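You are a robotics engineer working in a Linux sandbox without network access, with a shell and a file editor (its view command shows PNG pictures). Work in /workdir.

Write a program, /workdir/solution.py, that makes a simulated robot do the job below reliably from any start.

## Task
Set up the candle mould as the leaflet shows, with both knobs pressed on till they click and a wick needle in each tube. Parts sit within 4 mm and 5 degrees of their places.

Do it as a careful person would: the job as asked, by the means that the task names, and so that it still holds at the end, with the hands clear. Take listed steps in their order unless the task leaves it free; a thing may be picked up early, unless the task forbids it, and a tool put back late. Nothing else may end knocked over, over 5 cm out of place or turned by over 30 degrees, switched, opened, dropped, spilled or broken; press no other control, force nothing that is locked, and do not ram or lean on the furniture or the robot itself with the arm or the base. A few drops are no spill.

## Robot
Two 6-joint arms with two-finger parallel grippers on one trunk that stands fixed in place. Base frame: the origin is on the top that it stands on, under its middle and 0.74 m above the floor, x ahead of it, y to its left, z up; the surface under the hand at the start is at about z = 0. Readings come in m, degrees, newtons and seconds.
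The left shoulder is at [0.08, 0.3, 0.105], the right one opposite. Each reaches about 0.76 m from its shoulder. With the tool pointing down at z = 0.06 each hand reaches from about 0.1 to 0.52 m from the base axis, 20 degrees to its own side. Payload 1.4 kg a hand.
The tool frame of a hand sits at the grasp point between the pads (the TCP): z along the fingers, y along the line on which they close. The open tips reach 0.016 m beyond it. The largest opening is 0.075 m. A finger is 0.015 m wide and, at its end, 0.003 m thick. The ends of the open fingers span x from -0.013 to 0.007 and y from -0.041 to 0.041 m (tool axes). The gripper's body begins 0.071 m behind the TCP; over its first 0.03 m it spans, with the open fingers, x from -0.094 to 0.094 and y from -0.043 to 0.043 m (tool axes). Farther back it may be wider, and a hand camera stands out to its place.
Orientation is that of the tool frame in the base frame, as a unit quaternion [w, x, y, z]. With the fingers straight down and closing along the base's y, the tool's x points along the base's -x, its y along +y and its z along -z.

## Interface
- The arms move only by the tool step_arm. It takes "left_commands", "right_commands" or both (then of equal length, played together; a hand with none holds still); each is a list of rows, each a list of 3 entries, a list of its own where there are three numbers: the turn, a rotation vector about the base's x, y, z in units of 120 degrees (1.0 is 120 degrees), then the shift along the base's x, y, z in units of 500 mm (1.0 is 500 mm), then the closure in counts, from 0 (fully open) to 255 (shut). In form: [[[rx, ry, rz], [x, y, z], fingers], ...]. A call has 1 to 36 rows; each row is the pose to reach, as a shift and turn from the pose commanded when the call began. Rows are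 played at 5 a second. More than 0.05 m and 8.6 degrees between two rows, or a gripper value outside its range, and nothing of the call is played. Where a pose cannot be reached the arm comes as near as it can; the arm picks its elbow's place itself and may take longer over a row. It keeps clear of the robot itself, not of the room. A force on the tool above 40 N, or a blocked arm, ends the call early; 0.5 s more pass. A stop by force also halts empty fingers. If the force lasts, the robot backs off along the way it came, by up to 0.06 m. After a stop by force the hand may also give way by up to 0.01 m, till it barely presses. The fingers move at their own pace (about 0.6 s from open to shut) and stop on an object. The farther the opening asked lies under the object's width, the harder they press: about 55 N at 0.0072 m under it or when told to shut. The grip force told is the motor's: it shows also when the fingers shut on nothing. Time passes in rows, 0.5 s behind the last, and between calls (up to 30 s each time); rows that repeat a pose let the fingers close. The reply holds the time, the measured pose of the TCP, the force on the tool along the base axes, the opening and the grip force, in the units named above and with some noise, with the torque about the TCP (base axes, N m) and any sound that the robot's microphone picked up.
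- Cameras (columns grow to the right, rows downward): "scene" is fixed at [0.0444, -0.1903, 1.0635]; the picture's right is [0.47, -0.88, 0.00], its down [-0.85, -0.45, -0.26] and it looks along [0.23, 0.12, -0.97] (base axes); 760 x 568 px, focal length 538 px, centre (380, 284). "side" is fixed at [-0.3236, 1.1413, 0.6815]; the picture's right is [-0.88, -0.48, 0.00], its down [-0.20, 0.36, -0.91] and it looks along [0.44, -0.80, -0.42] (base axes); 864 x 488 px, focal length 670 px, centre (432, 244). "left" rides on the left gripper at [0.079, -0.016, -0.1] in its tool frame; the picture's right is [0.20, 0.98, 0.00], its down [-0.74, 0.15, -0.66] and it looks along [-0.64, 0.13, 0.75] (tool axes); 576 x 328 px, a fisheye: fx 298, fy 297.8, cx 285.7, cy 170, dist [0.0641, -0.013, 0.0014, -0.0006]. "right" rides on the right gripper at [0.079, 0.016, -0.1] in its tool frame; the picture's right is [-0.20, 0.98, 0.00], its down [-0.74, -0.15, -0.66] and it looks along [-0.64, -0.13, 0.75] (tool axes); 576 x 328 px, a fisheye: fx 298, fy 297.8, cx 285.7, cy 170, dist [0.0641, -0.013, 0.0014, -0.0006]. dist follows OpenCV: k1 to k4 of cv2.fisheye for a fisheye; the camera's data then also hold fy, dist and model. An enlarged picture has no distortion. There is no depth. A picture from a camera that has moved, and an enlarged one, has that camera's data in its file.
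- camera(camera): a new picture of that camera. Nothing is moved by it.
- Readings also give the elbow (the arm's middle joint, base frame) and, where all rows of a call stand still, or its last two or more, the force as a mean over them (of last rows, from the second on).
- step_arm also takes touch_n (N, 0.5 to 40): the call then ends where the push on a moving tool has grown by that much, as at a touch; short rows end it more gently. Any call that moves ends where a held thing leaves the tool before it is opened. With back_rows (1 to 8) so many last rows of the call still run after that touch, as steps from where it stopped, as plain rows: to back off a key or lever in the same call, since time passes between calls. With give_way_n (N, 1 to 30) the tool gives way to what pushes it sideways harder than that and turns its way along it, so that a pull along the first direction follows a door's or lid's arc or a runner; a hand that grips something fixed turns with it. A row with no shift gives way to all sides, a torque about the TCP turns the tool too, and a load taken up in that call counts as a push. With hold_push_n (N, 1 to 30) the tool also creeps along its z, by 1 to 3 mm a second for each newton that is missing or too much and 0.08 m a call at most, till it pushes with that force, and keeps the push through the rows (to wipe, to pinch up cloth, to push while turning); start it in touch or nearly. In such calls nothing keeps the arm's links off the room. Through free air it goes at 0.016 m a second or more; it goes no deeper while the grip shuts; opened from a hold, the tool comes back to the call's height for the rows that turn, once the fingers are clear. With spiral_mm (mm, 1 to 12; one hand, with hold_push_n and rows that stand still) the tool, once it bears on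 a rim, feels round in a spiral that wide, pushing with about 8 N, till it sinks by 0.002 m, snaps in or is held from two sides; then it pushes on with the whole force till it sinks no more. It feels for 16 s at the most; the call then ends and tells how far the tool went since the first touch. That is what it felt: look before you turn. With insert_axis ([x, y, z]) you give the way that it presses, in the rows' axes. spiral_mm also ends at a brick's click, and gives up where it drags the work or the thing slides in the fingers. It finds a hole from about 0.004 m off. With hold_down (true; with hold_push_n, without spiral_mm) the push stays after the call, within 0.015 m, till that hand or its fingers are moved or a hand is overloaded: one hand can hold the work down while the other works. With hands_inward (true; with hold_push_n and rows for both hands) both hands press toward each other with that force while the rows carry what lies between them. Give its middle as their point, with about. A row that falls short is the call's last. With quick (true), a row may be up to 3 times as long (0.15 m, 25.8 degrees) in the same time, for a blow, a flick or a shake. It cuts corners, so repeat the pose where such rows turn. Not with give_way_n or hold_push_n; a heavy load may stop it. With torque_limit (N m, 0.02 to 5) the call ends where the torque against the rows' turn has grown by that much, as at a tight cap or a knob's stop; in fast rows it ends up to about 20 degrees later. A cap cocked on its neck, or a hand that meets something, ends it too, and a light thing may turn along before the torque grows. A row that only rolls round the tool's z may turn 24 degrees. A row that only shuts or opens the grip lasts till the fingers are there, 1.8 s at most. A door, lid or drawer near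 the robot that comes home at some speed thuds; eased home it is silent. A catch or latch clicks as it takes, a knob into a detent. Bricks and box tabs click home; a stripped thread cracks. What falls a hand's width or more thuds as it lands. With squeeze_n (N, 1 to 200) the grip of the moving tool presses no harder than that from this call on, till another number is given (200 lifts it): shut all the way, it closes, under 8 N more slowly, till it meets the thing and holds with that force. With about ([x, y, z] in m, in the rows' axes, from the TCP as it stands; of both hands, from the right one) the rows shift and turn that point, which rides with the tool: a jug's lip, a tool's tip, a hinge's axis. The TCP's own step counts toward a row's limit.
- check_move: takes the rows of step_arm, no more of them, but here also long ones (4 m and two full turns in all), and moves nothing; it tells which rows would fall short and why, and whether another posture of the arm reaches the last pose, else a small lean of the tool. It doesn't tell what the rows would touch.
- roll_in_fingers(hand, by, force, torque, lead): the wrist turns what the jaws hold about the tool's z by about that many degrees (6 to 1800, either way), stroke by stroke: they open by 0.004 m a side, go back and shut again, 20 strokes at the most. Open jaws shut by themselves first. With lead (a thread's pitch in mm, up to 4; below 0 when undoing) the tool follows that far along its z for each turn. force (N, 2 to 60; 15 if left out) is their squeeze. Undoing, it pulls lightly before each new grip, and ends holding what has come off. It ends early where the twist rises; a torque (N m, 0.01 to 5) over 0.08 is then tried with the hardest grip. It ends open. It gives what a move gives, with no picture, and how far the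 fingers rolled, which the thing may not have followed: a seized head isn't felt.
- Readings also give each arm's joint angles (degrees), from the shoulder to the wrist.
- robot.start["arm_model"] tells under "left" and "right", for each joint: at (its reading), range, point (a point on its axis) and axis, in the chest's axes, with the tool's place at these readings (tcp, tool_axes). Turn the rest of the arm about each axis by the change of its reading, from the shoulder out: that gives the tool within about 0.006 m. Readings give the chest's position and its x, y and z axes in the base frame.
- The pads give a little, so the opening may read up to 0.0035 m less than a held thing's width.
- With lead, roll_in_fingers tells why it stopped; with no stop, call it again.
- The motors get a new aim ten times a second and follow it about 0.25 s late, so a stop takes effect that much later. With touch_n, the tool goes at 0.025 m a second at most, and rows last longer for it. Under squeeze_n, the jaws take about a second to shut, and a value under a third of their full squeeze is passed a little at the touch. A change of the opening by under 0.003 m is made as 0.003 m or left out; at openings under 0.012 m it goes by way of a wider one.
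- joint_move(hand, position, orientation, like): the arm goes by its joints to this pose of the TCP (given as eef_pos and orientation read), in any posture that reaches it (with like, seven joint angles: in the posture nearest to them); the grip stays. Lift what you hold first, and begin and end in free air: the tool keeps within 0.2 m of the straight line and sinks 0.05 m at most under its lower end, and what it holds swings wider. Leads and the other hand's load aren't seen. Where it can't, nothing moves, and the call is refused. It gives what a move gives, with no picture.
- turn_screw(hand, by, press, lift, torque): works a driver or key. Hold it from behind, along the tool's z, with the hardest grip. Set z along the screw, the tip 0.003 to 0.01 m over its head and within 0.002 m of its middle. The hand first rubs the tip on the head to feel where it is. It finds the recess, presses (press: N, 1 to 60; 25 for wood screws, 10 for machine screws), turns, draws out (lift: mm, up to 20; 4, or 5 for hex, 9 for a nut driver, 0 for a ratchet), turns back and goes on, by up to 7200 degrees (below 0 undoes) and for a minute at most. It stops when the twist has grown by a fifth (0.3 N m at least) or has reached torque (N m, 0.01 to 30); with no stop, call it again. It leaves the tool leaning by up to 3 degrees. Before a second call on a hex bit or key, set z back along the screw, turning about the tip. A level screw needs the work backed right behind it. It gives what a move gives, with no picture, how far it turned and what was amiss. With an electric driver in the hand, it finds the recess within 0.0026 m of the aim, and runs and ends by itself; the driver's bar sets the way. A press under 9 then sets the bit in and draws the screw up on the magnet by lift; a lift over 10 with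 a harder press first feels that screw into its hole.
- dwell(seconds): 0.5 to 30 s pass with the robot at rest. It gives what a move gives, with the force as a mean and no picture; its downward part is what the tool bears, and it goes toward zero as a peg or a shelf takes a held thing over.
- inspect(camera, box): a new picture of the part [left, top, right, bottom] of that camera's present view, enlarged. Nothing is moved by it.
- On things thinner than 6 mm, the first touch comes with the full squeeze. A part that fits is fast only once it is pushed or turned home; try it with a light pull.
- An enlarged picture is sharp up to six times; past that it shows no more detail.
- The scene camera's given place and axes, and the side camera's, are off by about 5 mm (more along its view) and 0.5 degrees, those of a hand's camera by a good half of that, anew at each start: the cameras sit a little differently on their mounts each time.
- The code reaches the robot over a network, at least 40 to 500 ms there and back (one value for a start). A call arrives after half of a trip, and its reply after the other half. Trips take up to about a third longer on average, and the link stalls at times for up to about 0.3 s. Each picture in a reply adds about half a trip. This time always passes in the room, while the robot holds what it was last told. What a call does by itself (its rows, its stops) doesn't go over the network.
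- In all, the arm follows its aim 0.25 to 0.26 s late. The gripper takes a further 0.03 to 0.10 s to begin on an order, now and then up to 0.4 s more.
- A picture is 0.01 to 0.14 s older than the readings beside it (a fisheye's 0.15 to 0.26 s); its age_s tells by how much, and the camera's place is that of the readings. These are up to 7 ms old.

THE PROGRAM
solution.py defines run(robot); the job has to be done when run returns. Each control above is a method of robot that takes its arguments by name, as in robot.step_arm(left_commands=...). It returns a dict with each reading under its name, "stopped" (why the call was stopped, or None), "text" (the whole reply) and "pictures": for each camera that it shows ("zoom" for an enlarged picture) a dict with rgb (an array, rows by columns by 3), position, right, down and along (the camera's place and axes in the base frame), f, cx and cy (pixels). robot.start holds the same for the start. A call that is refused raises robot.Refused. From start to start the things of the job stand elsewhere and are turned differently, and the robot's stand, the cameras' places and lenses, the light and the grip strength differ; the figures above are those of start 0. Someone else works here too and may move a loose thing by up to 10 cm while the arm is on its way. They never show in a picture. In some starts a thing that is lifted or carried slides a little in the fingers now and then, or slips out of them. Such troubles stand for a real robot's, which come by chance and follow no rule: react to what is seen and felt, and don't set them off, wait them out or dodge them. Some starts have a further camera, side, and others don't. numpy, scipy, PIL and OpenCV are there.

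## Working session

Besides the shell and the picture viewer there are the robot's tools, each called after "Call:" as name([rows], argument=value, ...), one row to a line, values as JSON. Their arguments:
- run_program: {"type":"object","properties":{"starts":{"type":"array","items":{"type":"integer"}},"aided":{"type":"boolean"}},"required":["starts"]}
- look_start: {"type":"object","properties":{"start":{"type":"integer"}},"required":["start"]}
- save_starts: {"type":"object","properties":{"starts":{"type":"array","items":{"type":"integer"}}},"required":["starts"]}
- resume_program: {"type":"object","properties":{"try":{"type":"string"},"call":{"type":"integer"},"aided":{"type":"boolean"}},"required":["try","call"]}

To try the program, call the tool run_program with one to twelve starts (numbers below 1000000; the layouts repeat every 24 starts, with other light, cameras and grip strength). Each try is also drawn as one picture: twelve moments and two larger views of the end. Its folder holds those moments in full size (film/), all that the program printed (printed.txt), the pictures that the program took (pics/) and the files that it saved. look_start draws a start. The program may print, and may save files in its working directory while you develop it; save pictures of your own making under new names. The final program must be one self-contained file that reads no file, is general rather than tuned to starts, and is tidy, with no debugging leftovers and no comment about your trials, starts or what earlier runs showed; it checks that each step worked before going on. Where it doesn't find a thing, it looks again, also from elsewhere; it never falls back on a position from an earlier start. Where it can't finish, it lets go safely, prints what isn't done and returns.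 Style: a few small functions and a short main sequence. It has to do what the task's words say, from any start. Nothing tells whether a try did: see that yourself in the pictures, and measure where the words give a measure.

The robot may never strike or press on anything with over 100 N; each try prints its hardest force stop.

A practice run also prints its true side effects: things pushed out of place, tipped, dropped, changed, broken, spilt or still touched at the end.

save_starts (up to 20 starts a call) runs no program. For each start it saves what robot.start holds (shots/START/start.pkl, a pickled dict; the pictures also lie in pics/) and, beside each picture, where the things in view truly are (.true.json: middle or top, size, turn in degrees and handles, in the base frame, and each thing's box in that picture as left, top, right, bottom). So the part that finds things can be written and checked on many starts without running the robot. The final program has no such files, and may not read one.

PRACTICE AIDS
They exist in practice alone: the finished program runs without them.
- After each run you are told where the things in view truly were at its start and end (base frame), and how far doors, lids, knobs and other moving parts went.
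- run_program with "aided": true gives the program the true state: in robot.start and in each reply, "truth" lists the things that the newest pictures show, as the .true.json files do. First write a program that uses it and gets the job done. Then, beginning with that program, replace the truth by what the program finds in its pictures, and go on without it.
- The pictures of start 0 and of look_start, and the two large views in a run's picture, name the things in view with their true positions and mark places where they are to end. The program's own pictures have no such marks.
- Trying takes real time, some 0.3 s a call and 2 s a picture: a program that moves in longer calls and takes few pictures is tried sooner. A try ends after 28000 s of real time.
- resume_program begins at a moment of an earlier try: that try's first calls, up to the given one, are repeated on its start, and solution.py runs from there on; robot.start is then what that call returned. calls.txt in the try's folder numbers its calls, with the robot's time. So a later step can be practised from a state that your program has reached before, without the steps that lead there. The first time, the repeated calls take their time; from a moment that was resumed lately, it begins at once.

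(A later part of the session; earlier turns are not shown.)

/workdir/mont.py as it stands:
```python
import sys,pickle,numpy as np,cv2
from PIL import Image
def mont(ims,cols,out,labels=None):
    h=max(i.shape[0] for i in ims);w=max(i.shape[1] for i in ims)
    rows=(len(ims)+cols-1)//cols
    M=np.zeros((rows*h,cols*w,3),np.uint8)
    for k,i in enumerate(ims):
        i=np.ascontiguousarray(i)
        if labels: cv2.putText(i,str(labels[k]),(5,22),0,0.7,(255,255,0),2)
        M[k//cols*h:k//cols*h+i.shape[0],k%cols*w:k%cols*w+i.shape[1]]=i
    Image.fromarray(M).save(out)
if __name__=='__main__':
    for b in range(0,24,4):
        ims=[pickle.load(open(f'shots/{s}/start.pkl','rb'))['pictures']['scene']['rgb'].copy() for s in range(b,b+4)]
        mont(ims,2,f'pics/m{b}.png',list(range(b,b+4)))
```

```bash
cd /workdir && cat src/h_travel.py src/i_job.py hooks.py
```

```text
# ---------------------------------------------------------------- getting about

def steps_up(arm, joints, things, balls):
    """Postures that raise the tool straight up from these joints, as long as it needs and gains room by that."""
    path, margin = arm.solve(shift(z=np.arange(0, 61, 12)) @ arm.links(joints)[6])
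    room = arm_clearance(arm.links(path), things, balls, 40)
    useful = (margin[1:] > 3) & (room[1:] > room[:-1] - 1) & (room[:-1] < 35)
    return np.vstack([joints, path[1:1 + np.cumprod(useful).sum()]])


def travel(world, arm, posture):
    """Takes the arm, with its load, through free air to that posture."""
    load, balls = world.load(arm), hand_balls(arm.side, max(arm.gap, arm.opening))
    if load:
        own = load.model.balls()
        balls = np.vstack([balls, np.c_[apply(load.own_frame(), own[:, :3]), own[:, 3]]])
    things = world.things(arm, load)
    out, back = (steps_up(arm, joints, things, balls) for joints in (arm.joints, posture))
    for room in (25, 12):
        path = route(arm, out[-1], back[-1], things, balls, room)
        if path is not None:
            return arm.follow(np.vstack([out, path, back[::-1]]))
    raise Trouble('there is no free way')


def travel_to(world, arm, tool):
    posture, margin = arm.solve(tool)
    if margin < 0:
        raise Trouble('a pose is out of reach')
    travel(world, arm, posture)


def park(world, arms, posture=PARK):
    for arm in arms:
        if abs(arm.joints - posture).max() > 3:
            travel(world, arm, posture)


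def viewpoints(world, arm, targets, count):
    """Unlike postures, well clear of everything, in which the hand's camera sees one of the targets."""
    postures = np.random.default_rng(0).uniform([-75, -35, 35, -50, 30, -100], [75, 75, 150, 80, 150, 100], (30000, 6))
    tools = arm.links(postures)[6]
    sights = targets[:, None] - apply(tools, camera_place(arm.side))
    aimed = (unit(sights) * (tools[:, :3, :3] @ unit(np.array([-0.45, -0.1 * arm.side, 0.9])))).sum(-1) > 0.9
    postures = postures[(aimed & (length(sights) < 340)).any(0) & (tools[:, 2, 3] > 170) & (tools[:, 2, 2] < -0.3)][:400]
    postures = postures[arm_clearance(arm.links(postures), world.things(arm), hand_balls(arm.side, WIDEST), 50) > 45]
    chosen = [CARRY]
    while len(postures) and len(chosen) <= count:
        apart = length(postures[:, None] - chosen).min(1)
        chosen.append(postures[apart.argmax() if chosen[1:] else apart.argmin()])
    return chosen[1:]


def calibrate(world, arm):
    """Learns how the arm differs from its readings, by looking at the fixtures and at its own fingers."""
    looks = 0
    for posture in viewpoints(world, arm, np.array([thing.middle for thing in world.fixtures[:3]]), 10):
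        travel(world, arm, posture)
        picture = arm.picture()
        world.see_fingers(arm, *picture)
        looks += world.see_fixtures(*picture, 2000 if looks else 8000)
        if looks == 4:
            return park(world, [arm])
    raise Trouble(f'the {arm.name} hand could not be located')


# ---------------------------------------------------------------- handling a part

def best_opening(world, arm, part, tool, spare):
    """The opening, of those that leave so much to spare round the part, that keeps the most room on both sides."""
    width, frames = GRIPS[part.name].width, shift(z=np.arange(0, LIFT, 10)) @ tool
    return width + max(spare, key=lambda more: min(more / 2, clearance(
        world.things(arm, part), frames, hand_balls(arm.side, width + more), 15, -1e3).min()))


def grips(arm, part):
    return -5 < arm.gap - GRIPS[part.name].width < 2


def take(world, part, move):
    """Comes over the part, looks where it truly lies, grips it and lifts it."""
    arm, relative = move.arm, inverse(move.start.frame) @ move.tool
    arm.set_fingers(best_opening(world, arm, part, move.tool, (8, 11, 14, 18, 24)))
    travel_to(world, arm, shift(z=LIFT) @ move.tool)
    for height in (LIFT, 22):
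        arm.glide(shift(z=height) @ part.frame() @ relative, 20)
        world.confirm(arm, part, height < LIFT)
        if part.offset(move.start)[0] > 9 or part.offset(move.start)[1] > 9:
            raise Trouble(f'the {part.name} does not lie as planned')
    tool = part.frame() @ relative
    arm.settle(shift(z=22) @ tool, 1.5, 3)
    if arm.glide(tool, 6, strain=12):
        arm.settle(tool, 1, 2)
    elif arm.miss(tool) > 3:
        raise Trouble(f'the fingers did not get round the {part.name}')
    arm.set_fingers(0)
    if not grips(arm, part):
        raise Trouble(f'the fingers missed the {part.name}')
    part.expect(inverse(move.grip), [2, 0.7, 2], [1.5, 3, 1.5], arm)
    if not arm.glide(shift(z=move.rise) @ tool):
        raise Trouble(f'the {part.name} does not come free')


def line_up(world, part, goal, height, within):
    """Brings the held part to a pose, with its points of that height so near, looking again after each correction."""
    arm, ends = part.hand, np.array([[0, PEG_Y, 0], [0, -PEG_Y, 0]] if part.name == 'plate' else [height * Z])
    arm.glide(goal @ inverse(part.own_frame()), 10, strain=14)
    for _ in range(5):
        world.check_load(part)
        tool, points = goal @ inverse(part.own_frame()), apply(part.own_frame(), ends)
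        if arm.miss(tool, points) < within:
            return
        arm.settle(tool, 0.8 * within, 5, points)


def slide_down(arm, floor):
    """Lets the tool down till it is stopped, and tells whether that was under the floor. Higher up, it wiggles."""
    for _ in range(3):
        arm.glide(shift(z=floor - 30 - arm.tool()[2, 3]) @ arm.tool(), 5, 0, 13)
        if arm.tool()[2, 3] < floor:
            return True
        angles = np.arange(13) * np.pi / 3
        arm.follow(arm.solve(shift(4 * np.cos(angles), 4 * np.sin(angles), -7) @ arm.tool())[0], 0)
    return False


def press(arm):
    """Pushes straight down, harder and harder, till something clicks; then tells whether the held thing is fast."""
    rest, tool, clicked = arm.aim, arm.tool(), False
    for depth in range(5, 100, 5):
        arm.command(joints_for(arm.side, shift(z=-depth) @ links(arm.side, rest)[6])[0][None])
        clicked = any(sound in str(arm.reply.get('heard')) for sound in ('snap', 'click'))
        if clicked or length(arm.force) > 34:
            break
    arm.command(steps_between(arm.side, arm.aim, rest, 15))
    return clicked or not arm.glide(shift(z=10) @ tool, 4, strain=16)


def lower(world, part, goal, gates):
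    """Lines the held part up at each of the heights over its goal, and lets it down there."""
    arm = part.hand
    for gate in gates:
        line_up(world, part, shift(z=gate) @ goal, gates[0] - gate, 1 if gate == gates[-1] else 2)
    tool = goal @ inverse(part.own_frame())
    arm.glide(shift(z=gates[-1] - 12 if gates else 4) @ tool, 2.5 if gates else 10, 0.5, 12)
    if not slide_down(arm, tool[2, 3] + (6 if part.name == 'knob' else 4)):
        arm.glide(shift(z=gates[0] + 5 if gates else LIFT) @ tool)
        raise Trouble(f'the {part.name} did not go down')


def put(world, part, target):
    """Carries the held part to the target, lets go there and looks how it has come to rest."""
    arm = part.hand
    world.check_load(part)
    holds = Holds([arm], target, world.things(part, *world.arms), held=inverse(part.own_frame()))
    if holds.cheapest > 2 * TOO_DEAR:
        raise Trouble(f'the {part.name} cannot be set down as it is held')
    goal, home = holds.tools[0, 0] @ part.own_frame(), target in world.slots
    travel_to(world, arm, shift(z=holds.rise) @ holds.tools[0, 0])
    world.check_load(part)
    lower(world, part, goal, GATES[part.name] if home else [])
    fast = home and part.name == 'knob'
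    if fast and not press(arm):
        raise Trouble('the knob did not click')
    part.expect(goal, 2, 2)
    part.slot, tool = target if fast else None, arm.tool()
    arm.set_fingers(best_opening(world, arm, part, tool, (8, 11, 14)))
    arm.glide(shift(z=22) @ tool, 8)
    arm.glide(shift(z=LIFT) @ tool, 20)
    if not fast:
        world.confirm(arm, part)
        if home and (part.offset(target)[0] > 3 or part.offset(target)[1] > 4):
            raise Trouble(f'the {part.name} does not sit right')
        part.slot = target if home else None


def spot_aside(world, part):
    """A free place on the table where the part can be set down as it is held."""
    things = world.things(part, *world.arms) + world.slots
    options = [Holds([part.hand], spot, things, held=inverse(part.own_frame())) for spot in free_spots(part.name, things)]
    if not options:
        raise Trouble('there is no free place')
    return min(options, key=lambda holds: holds.cheapest).thing


def carry(world, part, move):
    """Makes one move. A part that cannot be put where it was meant to go is set aside."""
    park(world, [arm for arm in world.arms if arm is not move.arm])
    try:
        take(world, part, move)
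    except Trouble:
        part.known = False
        move.arm.failures.append(move.tool)
        raise
    for attempt in range(5):
        try:
            return put(world, part, move.target if attempt < 3 else spot_aside(world, part))
        except Trouble as trouble:
            if not part.hand or not grips(move.arm, part) or attempt == 4:
                raise
            print(trouble)


# ---------------------------------------------------------------- the job

def move_aside(world, part):
    things = world.things(part, *world.arms)
    take_holds = Holds(world.arms, part.thing(), things)
    slot = next(slot for slot in world.open_slots() if slot.name == part.name)
    return detour(take_holds, Holds(world.arms, slot, world.fixtures + world.leaflet + world.stand), things + world.slots)


def move_home(world, parts, slot):
    """The part that is easiest to take to the slot, and the move that takes it there or first to a better place."""
    options = []
    for part in parts:
        things = world.things(part, *world.arms)
        options.append((Holds(world.arms, part.thing(), things), Holds(world.arms, slot, things), part))
    take_holds, put_holds, part = min(options, key=lambda pair: min(Move(*pair[:2]).cost, pair[0].cheapest + 2 * DEAR))
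    move = Move(take_holds, put_holds)
    if move.cost > take_holds.cheapest + put_holds.cheapest + DEAR:
        other = detour(take_holds, put_holds, take_holds.things + world.slots)
        if other and other.cost + 2 < move.cost:
            return part, other
    return part, move


def shut_in(world, part, slot):
    """Whether the part lies in the slot's way or would be much harder to take once the slot is filled."""
    room = clearance([slot], part.frame(), part.model.balls(), 150, -1e3)
    if part.name == slot.name or room > 100:
        return False
    things = world.things(part, *world.arms)
    now, later = (Holds(world.arms, part.thing(), others).cheapest for others in (things, things + [slot]))
    return now < TOO_DEAR and (room < 5 or later > now + DEAR)


def next_move(world, slot):
    """The part to move next so as to fill the slot, and its move."""
    loose = [part for part in world.loose() if part.known]
    for part in loose:
        if shut_in(world, part, slot) and (move := move_aside(world, part)):
            return part, move
    parts = [part for part in loose if part.name == slot.name]
    if not parts:
        raise Trouble(f'no {slot.name} is found')
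    part, move = move_home(world, parts, slot)
    if move.cost > 2 * TOO_DEAR:
        raise Trouble(f'there is no way to hold the {slot.name}')
    return part, move


def look_round(world):
    """Surveys the table with the arms out of the way, and again from elsewhere while something is missing."""
    for posture in (PARK, CARRY):
        park(world, world.arms, posture)
        world.survey(*world.scene_picture())
        if all(part.known for part in world.parts):
            break
    park(world, world.arms)


def let_go(world):
    """Opens any shut hand and takes it up from the table."""
    for arm in world.arms:
        if part := world.load(arm):
            part.hand, part.known = None, False
        if not arm.opening:
            arm.set_fingers(arm.gap + 12)


def run(robot):
    world = World(robot)
    for arm in world.arms:
        arm.follow(np.vstack([steps_between(arm.side, arm.joints, CARRY), steps_between(arm.side, CARRY, PARK)]))
    look_round(world)
    for arm in world.arms:
        calibrate(world, arm)
    troubles = 0
    while world.open_slots() and troubles < 6:
        try:
            carry(world, *next_move(world, world.open_slots()[0]))
        except Trouble as trouble:
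            print(trouble)
            troubles += 1
            let_go(world)
            look_round(world)
    park(world, world.arms)


# ======================= development hooks
import time as _time, traceback as _tb, os as _os
from PIL import Image as _Image
np.set_printoptions(precision=1, suppress=True, linewidth=220)
_S = dict(n=0, truth={}, world=None, t0=_time.time(), depth=0, last=None)
_KIND = {'rack plate': 'plate', 'black knob': 'knob', 'thick mould tube': 'thick tube', 'slim mould tube': 'slim tube', 'red wick needle': 'red needle', 'blue wick needle': 'blue needle'}
_LOG = open('log.txt', 'w')
def _log(*a): print('  ' * _S['depth'] + ' '.join(str(x) for x in a), file=_LOG, flush=True)
class _Robot:
    def __init__(s, r): s.r = r; s.start = r.start; s.Refused = r.Refused; s.calls = 0
    def __getattr__(s, k):
        def f(**kw):
            o = getattr(s.r, k)(**kw); s.calls += 1
            if o.get('truth'): _S['last'] = o['truth']
            extra = [l for l in o['text'].split('\n') if any(w in l for w in ('reach', 'sound', 'heard', 'click', 'thud', 'spiral', 'push'))]
            if 'hold_push_n' in kw: _log(o['text'], list(o))
            if o.get('stopped') or extra: _log('!! call', s.calls, k, o.get('stopped'), extra)
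            return o
        return f
def _true_err(part):
    T = _S['last']
    if not T or 'shift' not in _S: return ''
    m = apply(_S['shift'], part.thing().middle); c = [t for t in T if _KIND.get(t['name']) == part.name]
    if not c: return ''
    t = min(c, key=lambda t: length(np.array(t['centre']) * 1000 - m))
    return 'err %s true %s yaw %s tilt %s' % (m - np.array(t['centre']) * 1000, apply(inverse(_S['shift'] @ _S['world'].origin), np.array(t['centre']) * 1000), t['yaw'], t['tilt'])
def _say(a):
    if isinstance(a, Part): return a.name + str(apply(inverse(_S['world'].origin), a.thing().middle).round()) if a.known else a.name
    if isinstance(a, Arm): return a.name
    if isinstance(a, Thing): return 'to' + str(apply(inverse(_S['world'].origin), a.middle).round())
    if isinstance(a, Move): return 'move(%s cost %.1f lean %.0f at %s)' % (a.arm.name, a.cost, np.degrees(np.arctan2(-a.grip[:2, 2].sum(), -a.grip[2, 2])), a.grip[:3, 3]) + _say(a.target)
    if isinstance(a, (str, int, float)): return '%.4g' % a if isinstance(a, float) else str(a)
    return ''
def _trace(name, owner=None):
    f = getattr(owner, name) if owner else globals()[name]
    def g(*a, **k):
        _log('>', name, *[_say(x) for x in a], 'call', _S['robot'].calls, 't%.0f' % (_time.time() - _S['t0'])); _S['depth'] += 1
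        try:
            r = f(*a, **k)
            if isinstance(r, Move): _log('=', _say(r))
            elif r is not None and name in ('press', 'slide_down'): _log('=', r, 'z %.1f' % a[0].tool()[2, 3])
            return r
        except Trouble as e: _log('TROUBLE', e); raise
        finally: _S['depth'] -= 1
    setattr(owner, name, g) if owner else globals().__setitem__(name, g)
for _n in TRACE if 'TRACE' in globals() else ('calibrate', 'take', 'put', 'move_home', 'move_aside', 'detour', 'line_up', 'lower', 'slide_down', 'let_go', 'press', 'look_round', 'spot_aside', 'carry'):
    if _n in globals(): _trace(_n)
_trace('survey', World)
_Fit = Fit
class Fit(_Fit):
    def __init__(s, *a, **k): _Fit.__init__(s, *a, **k); _S['fit'] = s
def _draw(view, fit):
    im = view.__dict__.setdefault('_im', view.rgb.copy())
    if '_n' not in view.__dict__: _S['n'] += 1; view._n = _S['n']
    if hasattr(fit, 'found') and len(fit.found) == len(fit.edges.points):
        for p, ok in zip(fit.edges.view.project(fit.edges.points), fit.found):
            cv2.circle(im, tuple(np.round(p * 16).astype(int).tolist()), 13, (0, 255, 0) if ok else (255, 0, 255), -1, cv2.LINE_AA, 4)
    _Image.fromarray(im).save('v%03d.jpg' % view._n, quality=88)
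    return view._n
def _seen(name):
    f = getattr(World, name)
    def g(w, *a, **k):
        view = next(x for x in a if isinstance(x, View)); part = a[0] if isinstance(a[0], Part) else None
        before = [x.tool() for x in w.arms]; p0 = part.frame() if part else None
        r = f(w, *a, **k); fit = _S['fit']; n = _draw(view, fit)
        d = max((twist_between(b, x.tool()) for b, x in zip(before, w.arms)), key=length)
        if part: d = twist_between(p0 @ pose(part.model.middle), part.frame() @ pose(part.model.middle))
        _log('v%d' % n, name[4:], part.name if part else '', 'ok' if r else 'FAIL', 'q%.2f' % fit.quality, 'len%.0f' % fit.seen, 'moved', d[:3], np.degrees(d[3:]), _true_err(part) if part else '')
        return r
    setattr(World, name, g)
for _n in ('see_fixtures', 'see_part', 'see_fingers'): _seen(_n)
_ff = World.find_fixtures
def _find_fixtures(w, view):
    _ff(w, view); _S['world'] = w; T = _S['robot'].start.get('truth')
    if T and w.fixtures:
        sl = np.mean([t['centre'] for t in _S['last'] if t['name'].startswith('slim')], 0) * 1000
        _S['shift'] = shift(sl[0] + 21, sl[1] - 260, 0) @ inverse(w.origin)
World.find_fixtures = _find_fixtures
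_glide = Arm.glide
def _g(a, goal, *x, **k):
    s = twist_between(a.tool(), goal); r = _glide(a, goal, *x, **k); d = twist_between(goal, a.tool())
    _log('glide' if r else 'glide held', s[:3], 'off', d[:3], np.degrees(d[3:]), 'F', np.array(a.reply[a.name + '_force']), 'gap %.1f' % a.gap, 'call', _S['robot'].calls); return r
Arm.glide = _g
_settle = Arm.settle
def _s(a, goal, within, tries, *x):
    c = _S['robot'].calls; m = a.miss(goal, *x); _settle(a, goal, within, tries, *x)
    _log('settle %.1f -> %.1f in %d' % (m, a.miss(goal, *x), _S['robot'].calls - c))
Arm.settle = _s
_cmd = Arm.command
def _c(a, aims, **k):
    r = _cmd(a, aims, **k)
    if _tb.extract_stack()[-2].name not in ('follow', 'press'):
        _log('cmd', _tb.extract_stack()[-2].name, 'lag', (links(a.side, a.joints)[6] - links(a.side, a.aim)[6])[:3, 3], 'z %.1f' % a.tool()[2, 3], 'F', np.array(a.reply[a.name + '_force']), 'gap %.1f' % a.gap, 'call', _S['robot'].calls)
    return r
Arm.command = _c
_run = run
def run(robot):
    _S['robot'] = _Robot(robot)
    try: _run(_S['robot'])
    except Exception: _log(_tb.format_exc()); print(_tb.format_exc()[-400:])
    _log('end t%.0f' % (_time.time() - _S['t0']))
```

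```bash
cd /workdir && ls runs | tail -8; ls runs/019* | head -30; grep -n "!!\|TROUBLE" runs/019*_0*/log.txt 2>/dev/null | cut -c1-260 | head -40
```

```text
014_start3
015_start1
016_start1
017_start1
018_start1
019_start0
019_start1
019_start3
runs/019_start0:
calls.txt
film
film.png
log.txt
pics
printed.txt
solution.py
v001.jpg
v002.jpg
v003.jpg
v004.jpg
v005.jpg
v006.jpg
v007.jpg
v008.jpg
v009.jpg
v010.jpg
v011.jpg
v012.jpg
v013.jpg
v014.jpg
v015.jpg
v016.jpg
v017.jpg
v018.jpg
v019.jpg
v020.jpg
v021.jpg
v022.jpg
```

```bash
cd /workdir && grep -n "!!\|TROUBLE" runs/019_start0/log.txt | cut -c1-300 | head -40; echo; cat runs/019_start0/printed.txt | head -30
```

```text
100:      !! call 142 step_arm None ['heard: snap']
138:      !! call 204 step_arm None ['heard: snap']
236:      TROUBLE the thick tube did not go down
237:    TROUBLE the thick tube did not go down
245:        TROUBLE a pose is out of reach
246:      TROUBLE a pose is out of reach
247:    TROUBLE a pose is out of reach
251:    TROUBLE the thick tube cannot be set down as it is held
427:        !! call 665 step_arm stopped in row 6 (right hand): the arm was blocked; the commanded pose is now the measured one []
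428:        TROUBLE the right arm was stopped: stopped in row 6 (right hand): the arm was blocked; the commanded pose is now the measured one
429:      TROUBLE the right arm was stopped: stopped in row 6 (right hand): the arm was blocked; the commanded pose is now the measured one
430:    TROUBLE the right arm was stopped: stopped in row 6 (right hand): the arm was blocked; the commanded pose is now the measured one
452:        !! call 700 step_arm None ['right hand out of reach, approached as far as the arm can: row 1 (row 1: joint 4 at its end (1 is at the shoulder); short by 0.003 m and 2.0 degrees)']
456:        TROUBLE a pose is out of reach
457:      TROUBLE a pose is out of reach
458:    TROUBLE a pose is out of reach
462:    TROUBLE the red needle cannot be set down as it is held
467:    !! call 708 step_arm None ['right hand out of reach, approached as far as the arm can: row 1 (row 1: joint 4 at its end (1 is at the shoulder); short by 0.013 m and 3.0 degrees)']
471:      !! call 711 step_arm None ['right hand out of reach, approached as far as the arm can: row 1 (row 1: joint 4 at its end (1 is at the shoulder); short by 0.008 m and 6.0 degrees)']
475:        !! call 718 step_arm None ['heard: pop, pop']
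479:      !! call 731 step_arm stopped in row 2 (right hand): the held thing left the tool; the commanded pose is now the measured one []
480:      TROUBLE the right arm was stopped: stopped in row 2 (right hand): the held thing left the tool; the commanded pose is now the measured one
481:    TROUBLE the right arm was stopped: stopped in row 2 (right hand): the held thing left the tool; the commanded pose is now the measured one
482:  TROUBLE the right arm was stopped: stopped in row 2 (right hand): the held thing left the tool; the commanded pose is now the measured one
524:        !! call 802 step_arm stopped in row 1 (right hand): the arm was blocked; the commanded pose is now the measured one []
525:        TROUBLE the right arm was stopped: stopped in row 1 (right hand): the arm was blocked; the commanded pose is now the measured one
526:      TROUBLE the right arm was stopped: stopped in row 1 (right hand): the arm was blocked; the commanded pose is now the measured one
527:    TROUBLE the right arm was stopped: stopped in row 1 (right hand): the arm was blocked; the commanded pose is now the measured one
560:        !! call 857 step_arm stopped in row 1 (right hand): the arm was blocked; the commanded pose is now the measured one []
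561:        TROUBLE the right arm was stopped: stopped in row 1 (right hand): the arm was blocked; the commanded pose is now the measured one
562:      TROUBLE the right arm was stopped: stopped in row 1 (right hand): the arm was blocked; the commanded pose is now the measured one
563:    TROUBLE the right arm was stopped: stopped in row 1 (right hand): the arm was blocked; the commanded pose is now the measured one
567:    TROUBLE the red needle cannot be set down as it is held
616:        TROUBLE a pose is out of reach
617:      TROUBLE a pose is out of reach
618:    TROUBLE a pose is out of reach
622:    TROUBLE the red needle cannot be set down as it is held
626:    TROUBLE the red needle cannot be set down as it is held
631:    !! call 935 step_arm stopped in row 18 (right hand): the force on the tool passed its limit at 41 N (the readings are from after the stop); the commanded pose is now the measured one []
632:    TROUBLE the right arm was stopped: stopped in row 18 (right hand): the force on the tool passed its limit at 41 N (the readings are from after the stop); the commanded pose is now the measured one

the thick tube did not go down
a pose is out of reach
the thick tube cannot be set down as it is held
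the right arm was stopped: stopped in row 6 (right hand): the arm was blocked; the commanded pose is now the measured one
a pose is out of reach
the red needle cannot be set down as it is held
the right arm was stopped: stopped in row 2 (right hand): the held thing left the tool; the commanded pose is now the measured one
the right arm was stopped: stopped in row 1 (right hand): the arm was blocked; the commanded pose is now the measured one
the right arm was stopped: stopped in row 1 (right hand): the arm was blocked; the commanded pose is now the measured one
the red needle cannot be set down as it is held
a pose is out of reach
the red needle cannot be set down as it is held
the red needle cannot be set down as it is held
the right arm was stopped: stopped in row 18 (right hand): the force on the tool passed its limit at 41 N (the readings are from after the stop); the commanded pose is now the measured one
the red needle cannot be set down as it is held
no red needle is found
no red needle is found
no red needle is found
no red needle is found
```

```bash
cd /workdir && sed -n 395,490p runs/019_start0/log.txt | grep -v "fixtures  ok" | sed 's/^ *//; s/  */ /g; s/\[ /[/g' | cut -c1-190
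```

```text
settle 1.0 -> 1.0 in 0
glide [0.3 1. -21.6] off [-0. -0.4 -0.1] [-0.1 -0.3 -0. ] F [-0.7 -0.8 0.6] gap 39.6 call 608
settle 0.4 -> 0.4 in 0
cmd set_fingers lag [-0.6 0.1 0.9] z 29.4 F [-0.5 0.7 0.5] gap 14.3 call 609
glide [0.5 0.3 55.7] off [-0.1 -0.2 -0.3] [-0. 0.2 -0. ] F [0.2 -1.2 0. ] gap 14.3 call 614
> put red needle[-79. -368. 66.] to[-0. 24. 97.] call 614 t380
v77 part red needle ok q0.92 len421 moved [0.4 0.3 0.4] [-0. -0.1 0.4] err [-0.8 0.1 0.7] true [-78. -368. 66.] yaw -160.0 tilt 80
v78 part red needle ok q0.71 len492 moved [0.3 -0.9 -1. ] [-0.3 -0. 0. ] err [0.1 0.8 0.6] true [2. 21. 192.] yaw 180.0 tilt 0
> lower red needle[2. 22. 193.] call 619 t385
> line_up red needle[2. 22. 193.] 0 2 call 619 t385
glide held [-2. 1.9 -5.7] off [0.7 0.8 5.3] [1. -0.7 0.1] F [0.8 -0.5 -0.5] gap 14.3 call 624
v79 part red needle ok q0.67 len495 moved [-0.1 -0.8 -0.3] [-0.4 0.1 -0. ] err [-0.5 0.5 0.3] true [2. 24. 192.] yaw 180.0 tilt 1
settle 3.1 -> 3.0 in 5
v80 part red needle ok q0.65 len492 moved [-0.1 -0.3 0.4] [-0.2 -0.1 -0. ] err [-0.8 0.7 0.2] true [2. 24. 192.] yaw 180.0 tilt 1
settle 3.1 -> 4.0 in 5
v81 part red needle ok q0.65 len493 moved [-0.1 -0.6 -0.3] [-0.8 0. -0. ] err [-0.2 0.9 0.3] true [1. 25. 192.] yaw -180.0 tilt 1
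settle 3.3 -> 4.0 in 5
v82 part red needle ok q0.65 len495 moved [0.2 -0.6 0.1] [-0.6 -0.1 -0. ] err [-0.9 1.4 0.5] true [2. 25. 192.] yaw -180.0 tilt 1
settle 4.0 -> 3.7 in 5
v83 part red needle ok q0.69 len492 moved [0.2 0.1 0.2] [-0.3 -0. -0. ] err [-0.9 1.7 0.5] true [2. 25. 192.] yaw -180.0 tilt 1
settle 4.4 -> 3.9 in 5
> line_up red needle[2. 26. 191.] 76 1 call 659 t405
glide held [-1.4 -1.1 -80. ] off [0.7 7.6 77.3] [3.6 -1.3 0.4] F [-1.7 -0.6 8.6] gap 14.3 call 662
v84 part red needle ok q0.69 len434 moved [-0.8 -2.4 0.1] [-2.8 0.6 -0. ] err [-0.4 5. 1.1] true [2. 29. 192.] yaw -180.0 tilt 4
!! call 665 step_arm stopped in row 6 (right hand): the arm was blocked; the commanded pose is now the measured one []
TROUBLE the right arm was stopped: stopped in row 6 (right hand): the arm was blocked; the commanded pose is now the measured one
TROUBLE the right arm was stopped: stopped in row 6 (right hand): the arm was blocked; the commanded pose is now the measured one
TROUBLE the right arm was stopped: stopped in row 6 (right hand): the arm was blocked; the commanded pose is now the measured one
> put red needle[3. 83. 187.] to[-0. 24. 97.] call 665 t409
v85 part red needle FAIL q0.34 len434 moved [0. 0. 0.] [0. 0. 0.] err [1.4 35.6 -4.2] true [-2. 41. 182.] yaw -176.0 tilt 28
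v85 part red needle ok q0.81 len490 moved [0. -0.1 0. ] [-0.1 0.1 -0. ] err [-0.3 1.6 0.5] true [-2. 41. 182.] yaw -176.0 tilt 28
v86 part red needle ok q0.83 len397 moved [-3. -3.4 0.2] [-3.9 2.8 -0.1] err [-0.3 1.2 1.1] true [-5. -1. 137.] yaw 123.0 tilt 13
> lower red needle[-5. 0. 138.] call 670 t416
> line_up red needle[-5. 0. 138.] 0 2 call 670 t416
glide held [-1.3 15. 48.6] off [2.4 -21.1 -71.1] [-12.6 9.3 -3.4] F [0.3 -1.1 -2.3] gap 14.3 call 672
v87 part red needle ok q0.85 len397 moved [-0.1 -0.2 0.1] [-0.2 0.1 0. ] err [0.3 0.9 0.9] true [-7. -8. 114.] yaw 123.0 tilt 16
settle 53.7 -> 1.5 in 5
v88 fixtures FAIL q0.00 len0 moved [0. 0. 0.] [0. 0. 0.] 
v88 part red needle ok q0.61 len469 moved [-1.7 -0.8 -0.3] [-0.4 1.9 -0.1] err [-1.1 1.6 1.9] true [-1. 21. 182.] yaw 125.0 tilt 2
settle 4.6 -> 1.0 in 3
v89 fixtures FAIL q0.00 len0 moved [0. 0. 0.] [0. 0. 0.] 
v89 part red needle ok q0.59 len463 moved [-0.3 -0.1 -0.1] [0.2 0.2 -0. ] err [-0.5 1.4 1. ] true [0. 23. 187.] yaw 126.0 tilt 1
> line_up red needle[-0. 24. 188.] 76 1 call 686 t423
glide held [0.4 -0. -77. ] off [-1.9 -1.5 23.9] [2.5 -1. 0.2] F [-1.3 -1.8 1.6] gap 14.1 call 694
v90 part red needle ok q0.60 len374 moved [-5. -3.4 0. ] [-3. 4. -0.] err [1.2 2.6 0.6] true [-8. 19. 134.] yaw 127.0 tilt 7
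!! call 700 step_arm None ['right hand out of reach, approached as far as the arm can: row 1 (row 1: joint 4 at its end (1 is at the shoulder); short by 0.003 m and 2.0 degrees)']
settle 11.2 -> 7.4 in 5
v91 part red needle ok q0.73 len301 moved [-2.4 -3.4 -1.4] [-4.1 2.8 -0.1] err [1.3 1.3 -0.2] true [-8. 24. 122.] yaw 128.0 tilt 10
TROUBLE a pose is out of reach
TROUBLE a pose is out of reach
TROUBLE a pose is out of reach
> put red needle[-7. 25. 122.] to[-0. 24. 97.] call 703 t431
v92 part red needle ok q0.69 len299 moved [-0.9 -1. -0.2] [-1.6 1.6 -0.1] err [0.5 0.5 0.2] true [-8. 24. 121.] yaw 128.0 tilt 10
TROUBLE the red needle cannot be set down as it is held
> spot_aside red needle[-8. 25. 121.] call 705 t432
> put red needle[-8. 25. 121.] to[-168. -173. 11.] call 705 t434
v93 part red needle ok q0.69 len311 moved [-0.9 -0.3 0.2] [-0.7 1.1 -0.1] err [-0.1 1.2 0.2] true [-8. 23. 120.] yaw 128.0 tilt 10
!! call 708 step_arm None ['right hand out of reach, approached as far as the arm can: row 1 (row 1: joint 4 at its end (1 is at the shoulder); short by 0.013 m and 3.0 degrees)']
v94 part red needle ok q0.74 len314 moved [-0.4 0.1 0. ] [-0.4 0.6 -0. ] err [-0.3 0.9 0.4] true [-8. 23. 119.] yaw 128.0 tilt 11
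> lower red needle[-8. 24. 119.] call 710 t438
!! call 711 step_arm None ['right hand out of reach, approached as far as the arm can: row 1 (row 1: joint 4 at its end (1 is at the shoulder); short by 0.008 m and 6.0 degrees)']
glide held [-122.2 -175.8 -137.7] off [127.3 171.3 137.2] [38.3 -59.7 -1.6] F [-14.2 -13.5 12.6] gap 14.3 call 713
> slide_down right 28.38 call 713 t439
glide held [0. 0. -167.2] off [4.2 4.9 167.1] [-2.3 -1.9 -1.5] F [-18.5 -17.3 12.9] gap 14.3 call 717
!! call 718 step_arm None ['heard: pop, pop']
glide held [0. 0. -169.3] off [4. 2.1 170.7] [-1.2 -0.8 -2.6] F [-18.3 -15.5 10.3] gap 14.3 call 722
glide held [0. 0. -170.4] off [1.4 0.4 171.7] [-0.4 0.3 -4.1] F [-17.4 -15.1 10.9] gap 14.5 call 727
= False z 170.5
!! call 731 step_arm stopped in row 2 (right hand): the held thing left the tool; the commanded pose is now the measured one []
TROUBLE the right arm was stopped: stopped in row 2 (right hand): the held thing left the tool; the commanded pose is now the measured one
TROUBLE the right arm was stopped: stopped in row 2 (right hand): the held thing left the tool; the commanded pose is now the measured one
TROUBLE the right arm was stopped: stopped in row 2 (right hand): the held thing left the tool; the commanded pose is now the measured one
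> let_go call 731 t455
cmd set_fingers lag [-0.2 0. -4.3] z 173.4 F [0.2 0. 0.3] gap 12.1 call 732
> look_round call 732 t456
> survey call 739 t463
> survey call 745 t471
> move_home to[-0. 24. 97.] call 747 t477
```

View /workdir/runs/019_start0/film.png

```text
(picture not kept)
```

```bash
cd /workdir && df -h . | tail -1; ls runs/019_start3/pics | head -6; cat vw.py; grep -n "red needle" runs/019_start3/log.txt | grep " v[0-9]" | sed 's/^ *//; s/  */ /g' | cut -c1-110 | sed -n 1,60p
```

```text
/dev/vda        252G  3.7G   78G   5% /
000_left.json
000_left.png
000_right.json
000_right.png
000_scene.json
000_scene.png
import sys,glob,numpy as np
from PIL import Image
from mont import mont
d=glob.glob('/workdir/runs/%s*'%sys.argv[1])[0];n=sys.argv[2:]
mont([np.array(Image.open('%s/v%03d.jpg'%(d,int(k)))) for k in n],min(len(n),3 if len(n)!=4 else 2),'/workdir/pics/v.png',n)
11: v1 part red needle ok q0.83 len475 moved [ 0. -0. -0.] [ 0. 0. -0.] err [-1.3 -0.8 -0.2] true [ 191. -304.
12: v1 part red needle ok q0.78 len474 moved [ 0. -0. 0.] [-0. -0.1 0. ] err [-1.1 -0.3 -0.1] true [ -30. -159
318: v61 part red needle ok q0.71 len466 moved [ 0.2 -0.1 -0.8] [0.1 0. 0.2] err [-0.9 -0.4 -1. ] true [ -30. 
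321: v62 part red needle ok q0.73 len469 moved [ 0.2 0.1 -0.4] [-0.2 -0.3 -0. ] err [-0.6 -0.2 -1.5] true [ -3
329: v63 part red needle ok q0.81 len408 moved [ 1.2 -0.3 1. ] [-0.2 -0.6 0.1] err [-0.5 -0.1 -0.8] true [ -30
331: v64 part red needle ok q0.80 len460 moved [-0.7 -0.4 -1.4] [-0.2 0.5 -0. ] err [-0.3 0.6 0.2] true [ -1. 
336: v65 part red needle ok q0.81 len464 moved [ 0.2 -0.2 -0.2] [-0. -0.2 0. ] err [ 0.3 0.8 -0.2] true [ -1. 
340: v66 part red needle ok q0.78 len360 moved [0.3 0.3 0.2] [ 0.1 -0.4 -0. ] err [ 0.7 0.7 -0.3] true [ -1. 2
349: v67 part red needle ok q0.83 len299 moved [ 0.8 0.4 -0.6] [ 0.1 0.2 -0. ] err [-0.2 0.5 -0.6] true [ 1. 2
356: v68 part red needle ok q0.93 len392 moved [ 1.4 -0.2 0.1] [-0.4 -0.7 -0.2] err [ 0.1 -1. -0.1] true [ 191
359: v69 part red needle ok q0.88 len338 moved [0. 0.1 0.2] [-0. -0. -0.1] err [ 0.1 -0.9 0. ] true [ 191. -30
367: v70 part red needle ok q0.77 len129 moved [ 1.3 -0.9 1.1] [-0.6 -1. -0.1] err [ 0.3 -1.2 -0.3] true [ 191
369: v71 part red needle ok q0.51 len131 moved [-3.9 -0.8 0.5] [-0.4 3. 0. ] err [-2.6 -1.5 -0.6] true [ -1. -
374: v72 part red needle ok q0.61 len139 moved [ 0.1 0.1 -0.1] [0.2 0.4 0. ] err [-2.5 -0.6 -1.4] true [ 3. -2
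377: v73 part red needle ok q0.68 len131 moved [-0.9 0.7 -0.6] [0.5 0.5 0. ] err [-2.8 -0.7 -0.9] true [ 3. -2
381: v74 part red needle ok q0.68 len135 moved [0.3 0.2 0.2] [-0. 0.3 -0. ] err [-2.8 -0.5 -0.9] true [ 3. -25
384: v75 part red needle ok q0.65 len136 moved [ 0.5 -0.3 -0.2] [-0.1 -0.5 0. ] err [-3. -0.1 -1.6] true [ 2. 
388: v76 part red needle ok q0.63 len137 moved [-0.3 0.1 0.3] [ 0. 0.6 -0. ] err [-2.6 -0.6 -1.1] true [ 1. -2
392: v77 part red needle ok q0.62 len138 moved [ 0.1 0.1 -0.1] [-0. -0.4 0. ] err [-2.6 0.2 -1.5] true [ 2. -2
402: v78 part red needle FAIL q0.46 len199 moved [0. 0. 0.] [0. 0. 0.] err [-1. 1. -0.] true [ 1. -25. 97.] ya
403: v78 part red needle FAIL q0.22 len338 moved [0. 0. 0.] [0. 0. 0.] err [-1. 1. -0.] true [ 1. -25. 97.] ya
410: v79 part red needle FAIL q0.49 len369 moved [0. 0. 0.] [0. 0. 0.] err [ 4.6 -26. 25.8] true [ 1. -25. 97.
417: v80 part red needle FAIL q0.36 len341 moved [0. 0. 0.] [0. 0. 0.] err [ 4.6 -26. 25.8] true [ 1. -25. 97.
418: v80 part red needle FAIL q0.25 len427 moved [0. 0. 0.] [0. 0. 0.] err [ 4.6 -26. 25.8] true [ 1. -25. 97.
425: v81 part red needle ok q0.55 len370 moved [0.5 0.8 0.1] [ 0.9 -0.4 -1.3] err [-13.6 5.9 14.8] true [ 1. -
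432: v82 part red needle FAIL q0.23 len435 moved [0. 0. 0.] [0. 0. 0.] err [-13.6 5.9 14.8] true [ 1. -25. 97.
433: v82 part red needle ok q0.55 len326 moved [ 10.3 -0. -13.1] [ -5.3 -12.4 -1.6] err [-3.3 5.9 1.7] true [ 
446: v85 part red needle ok q0.56 len364 moved [ 1. 0.5 -0.1] [ 0.5 -1. -1.4] err [-13.1 6.2 14.5] true [ 1. -
453: v86 part red needle FAIL q0.32 len455 moved [0. 0. 0.] [0. 0. 0.] err [-13.1 6.2 14.5] true [ 1. -25. 97.
454: v86 part red needle FAIL q0.44 len392 moved [0. 0. 0.] [0. 0. 0.] err [-13.1 6.2 14.5] true [ 1. -25. 97.
461: v87 part red needle ok q0.50 len352 moved [ 0.1 -0.1 -0. ] [-0.1 -0. -0.2] err [13.3 13.8 25.8] true [ 1.
468: v88 part red needle FAIL q0.22 len325 moved [0. 0. 0.] [0. 0. 0.] err [13.3 13.8 25.8] true [ 1. -25. 97.
469: v88 part red needle FAIL q0.32 len220 moved [0. 0. 0.] [0. 0. 0.] err [13.3 13.8 25.8] true [ 1. -25. 97.
```

```bash
cd /workdir && python vw.py 019_start3 62 65 67 71 77 78
```

```text
(no output)
```

View /workdir/pics/v.png

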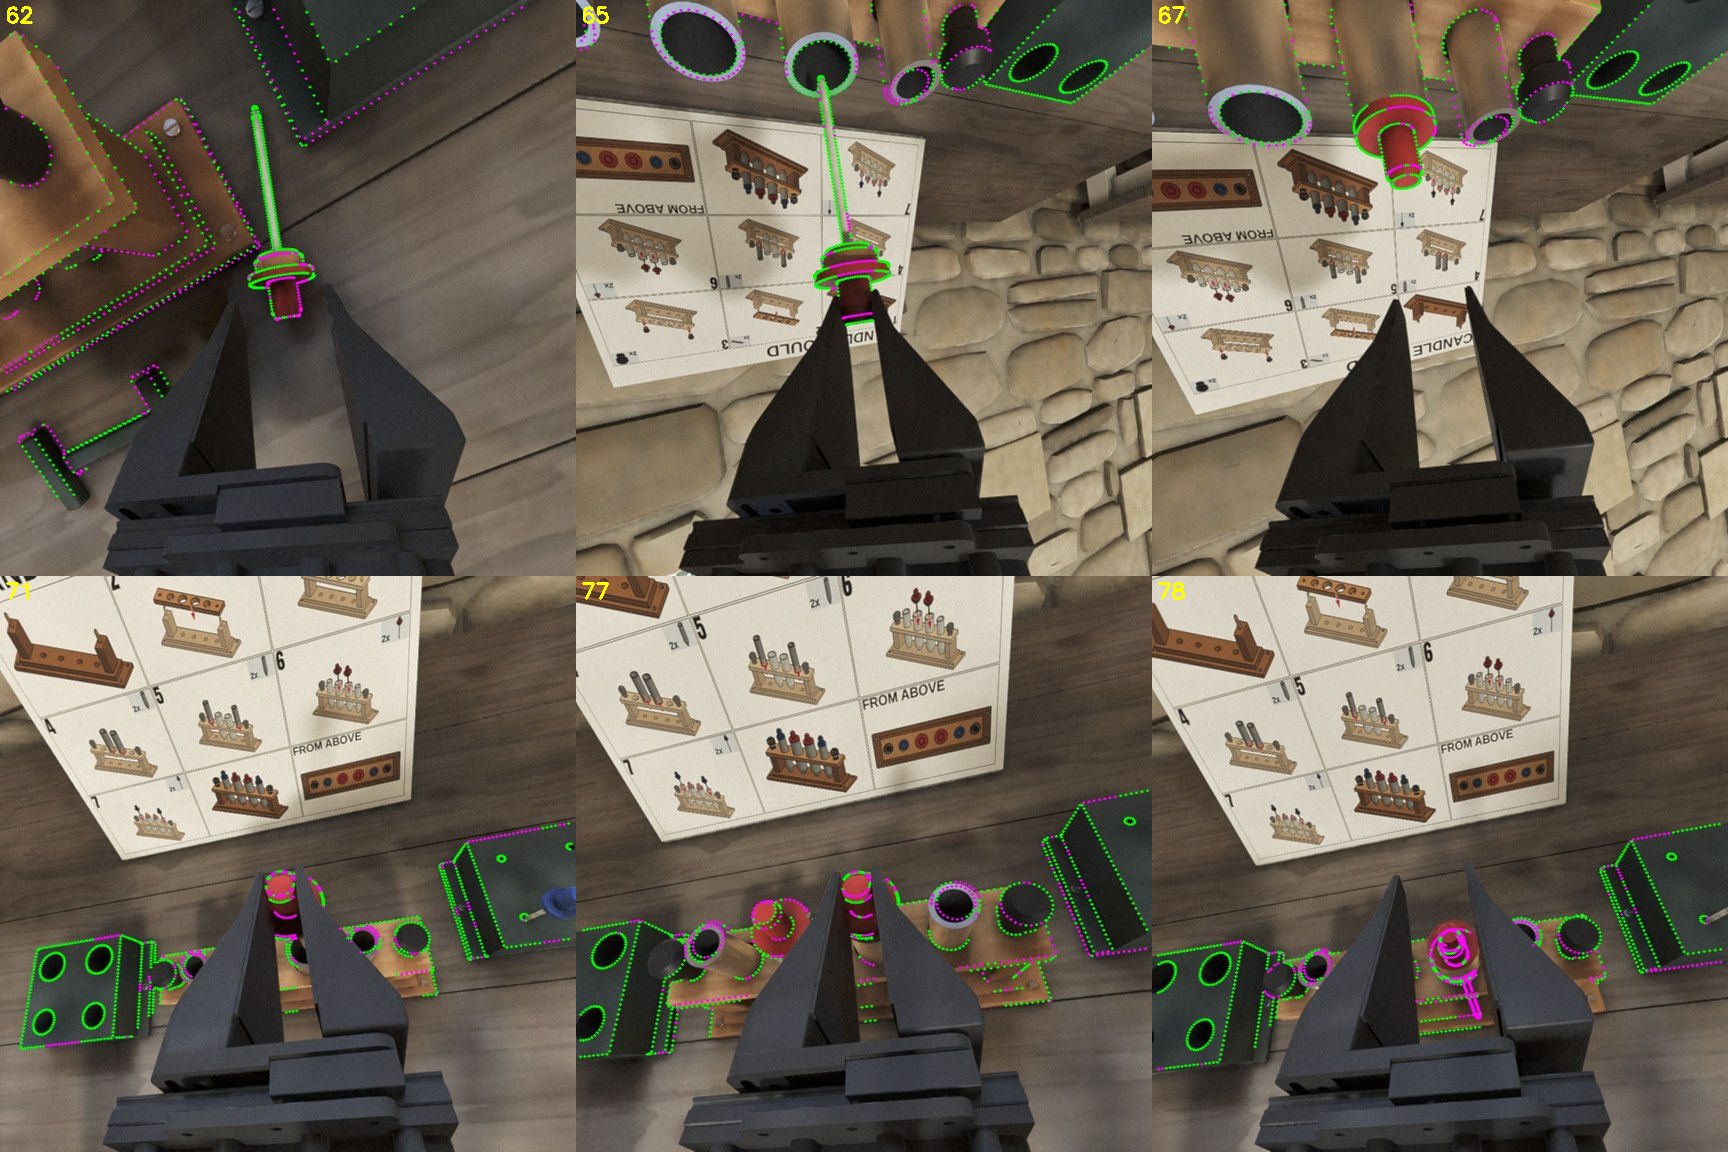

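```bash
cd /workdir && grep -n "thick tube" runs/019_start0/log.txt | grep " v[0-9]\|take" | sed 's/^ *//; s/  */ /g; s/moved.*err/err/' | cut -c1-150 | sed -n 1,22p
```

```text
5: v1 part thick tube ok q1.00 len394 err [-0.3 0.7 -0.6] true [67. 4. 16.] yaw -176.0 tilt 90
6: v1 part thick tube ok q0.56 len252 err [-25.1 -16.5 0.4] true [ 63. 375. 15.] yaw -58.0 tilt 90
145: > take thick tube[ 38. 359. 15.] move(left cost 4.2 lean 90 at [ 8. 0. 107.])to[-0. 24. 69.] call 213 t156
149: v28 part thick tube ok q0.73 len310 err [-23.4 -14.1 1.6] true [ 63. 375. 15.] yaw -58.0 tilt 90
152: v29 part thick tube ok q0.73 len295 err [-23.7 -14.3 1.3] true [ 63. 375. 15.] yaw -58.0 tilt 90
160: v30 part thick tube ok q0.66 len238 err [-22. -12.4 1.3] true [ 62. 376. 69.] yaw -59.0 tilt 91
162: v31 part thick tube ok q0.71 len236 err [ 3.1 0.1 -22.7] true [ -3. 28. 184.] yaw -104.0 tilt 178
167: v32 part thick tube ok q0.69 len241 err [ 2.9 -0.4 -21.9] true [ -3. 25. 173.] yaw -104.0 tilt 178
171: v33 part thick tube ok q0.74 len213 err [ 2.9 1.7 -21.8] true [ -4. 24. 149.] yaw -105.0 tilt 178
174: v34 part thick tube ok q0.74 len208 err [ 2.8 1.5 -22.2] true [ -3. 23. 148.] yaw -105.0 tilt 177
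183: v35 part thick tube ok q0.58 len147 err [ 0. 0.6 -11.8] true [ 1. 24. 79.] yaw -105.0 tilt 180
186: > take thick tube[67. 5. 15.] move(left cost 6.6 lean -60 at [ -5.9 0. 107.7])to[ 0. -24. 69.] call 281 t188
190: v36 part thick tube ok q0.90 len314 err [-1. 0.9 0.2] true [67. 4. 16.] yaw -176.0 tilt 90
193: v37 part thick tube ok q0.77 len257 err [-1. 0.3 -0.2] true [67. 4. 16.] yaw -176.0 tilt 90
201: v38 part thick tube ok q0.73 len208 err [-0.2 -0.6 0.3] true [67. 5. 68.] yaw -176.0 tilt 90
203: v39 part thick tube ok q0.75 len205 err [-0.7 1.7 -0.8] true [ -5. -27. 159.] yaw 90.0 tilt 2
208: v40 part thick tube ok q0.92 len213 err [-0.4 0.8 0.8] true [ -1. -28. 149.] yaw 90.0 tilt 1
211: v41 part thick tube ok q0.78 len210 err [-0.9 0.8 1.3] true [ 0. -25. 150.] yaw 90.0 tilt 0
215: v42 part thick tube ok q0.85 len214 err [-3. 0.1 1.8] true [ 1. -24. 127.] yaw 90.0 tilt 0
218: v43 part thick tube ok q0.71 len213 err [-4.8 0.4 2.7] true [ 3. -24. 124.] yaw 90.0 tilt 2
221: v44 part thick tube ok q0.70 len211 err [-5.5 0.3 1.4] true [ 4. -24. 124.] yaw 90.0 tilt 3
224: v45 part thick tube ok q0.69 len211 err [-5.6 0.3 1.6] true [ 4. -24. 125.] yaw 90.0 tilt 3
```

```bash
cd /workdir && python vw.py 019_start0 28 29 30 31 33 35
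```

```text
(no output)
```

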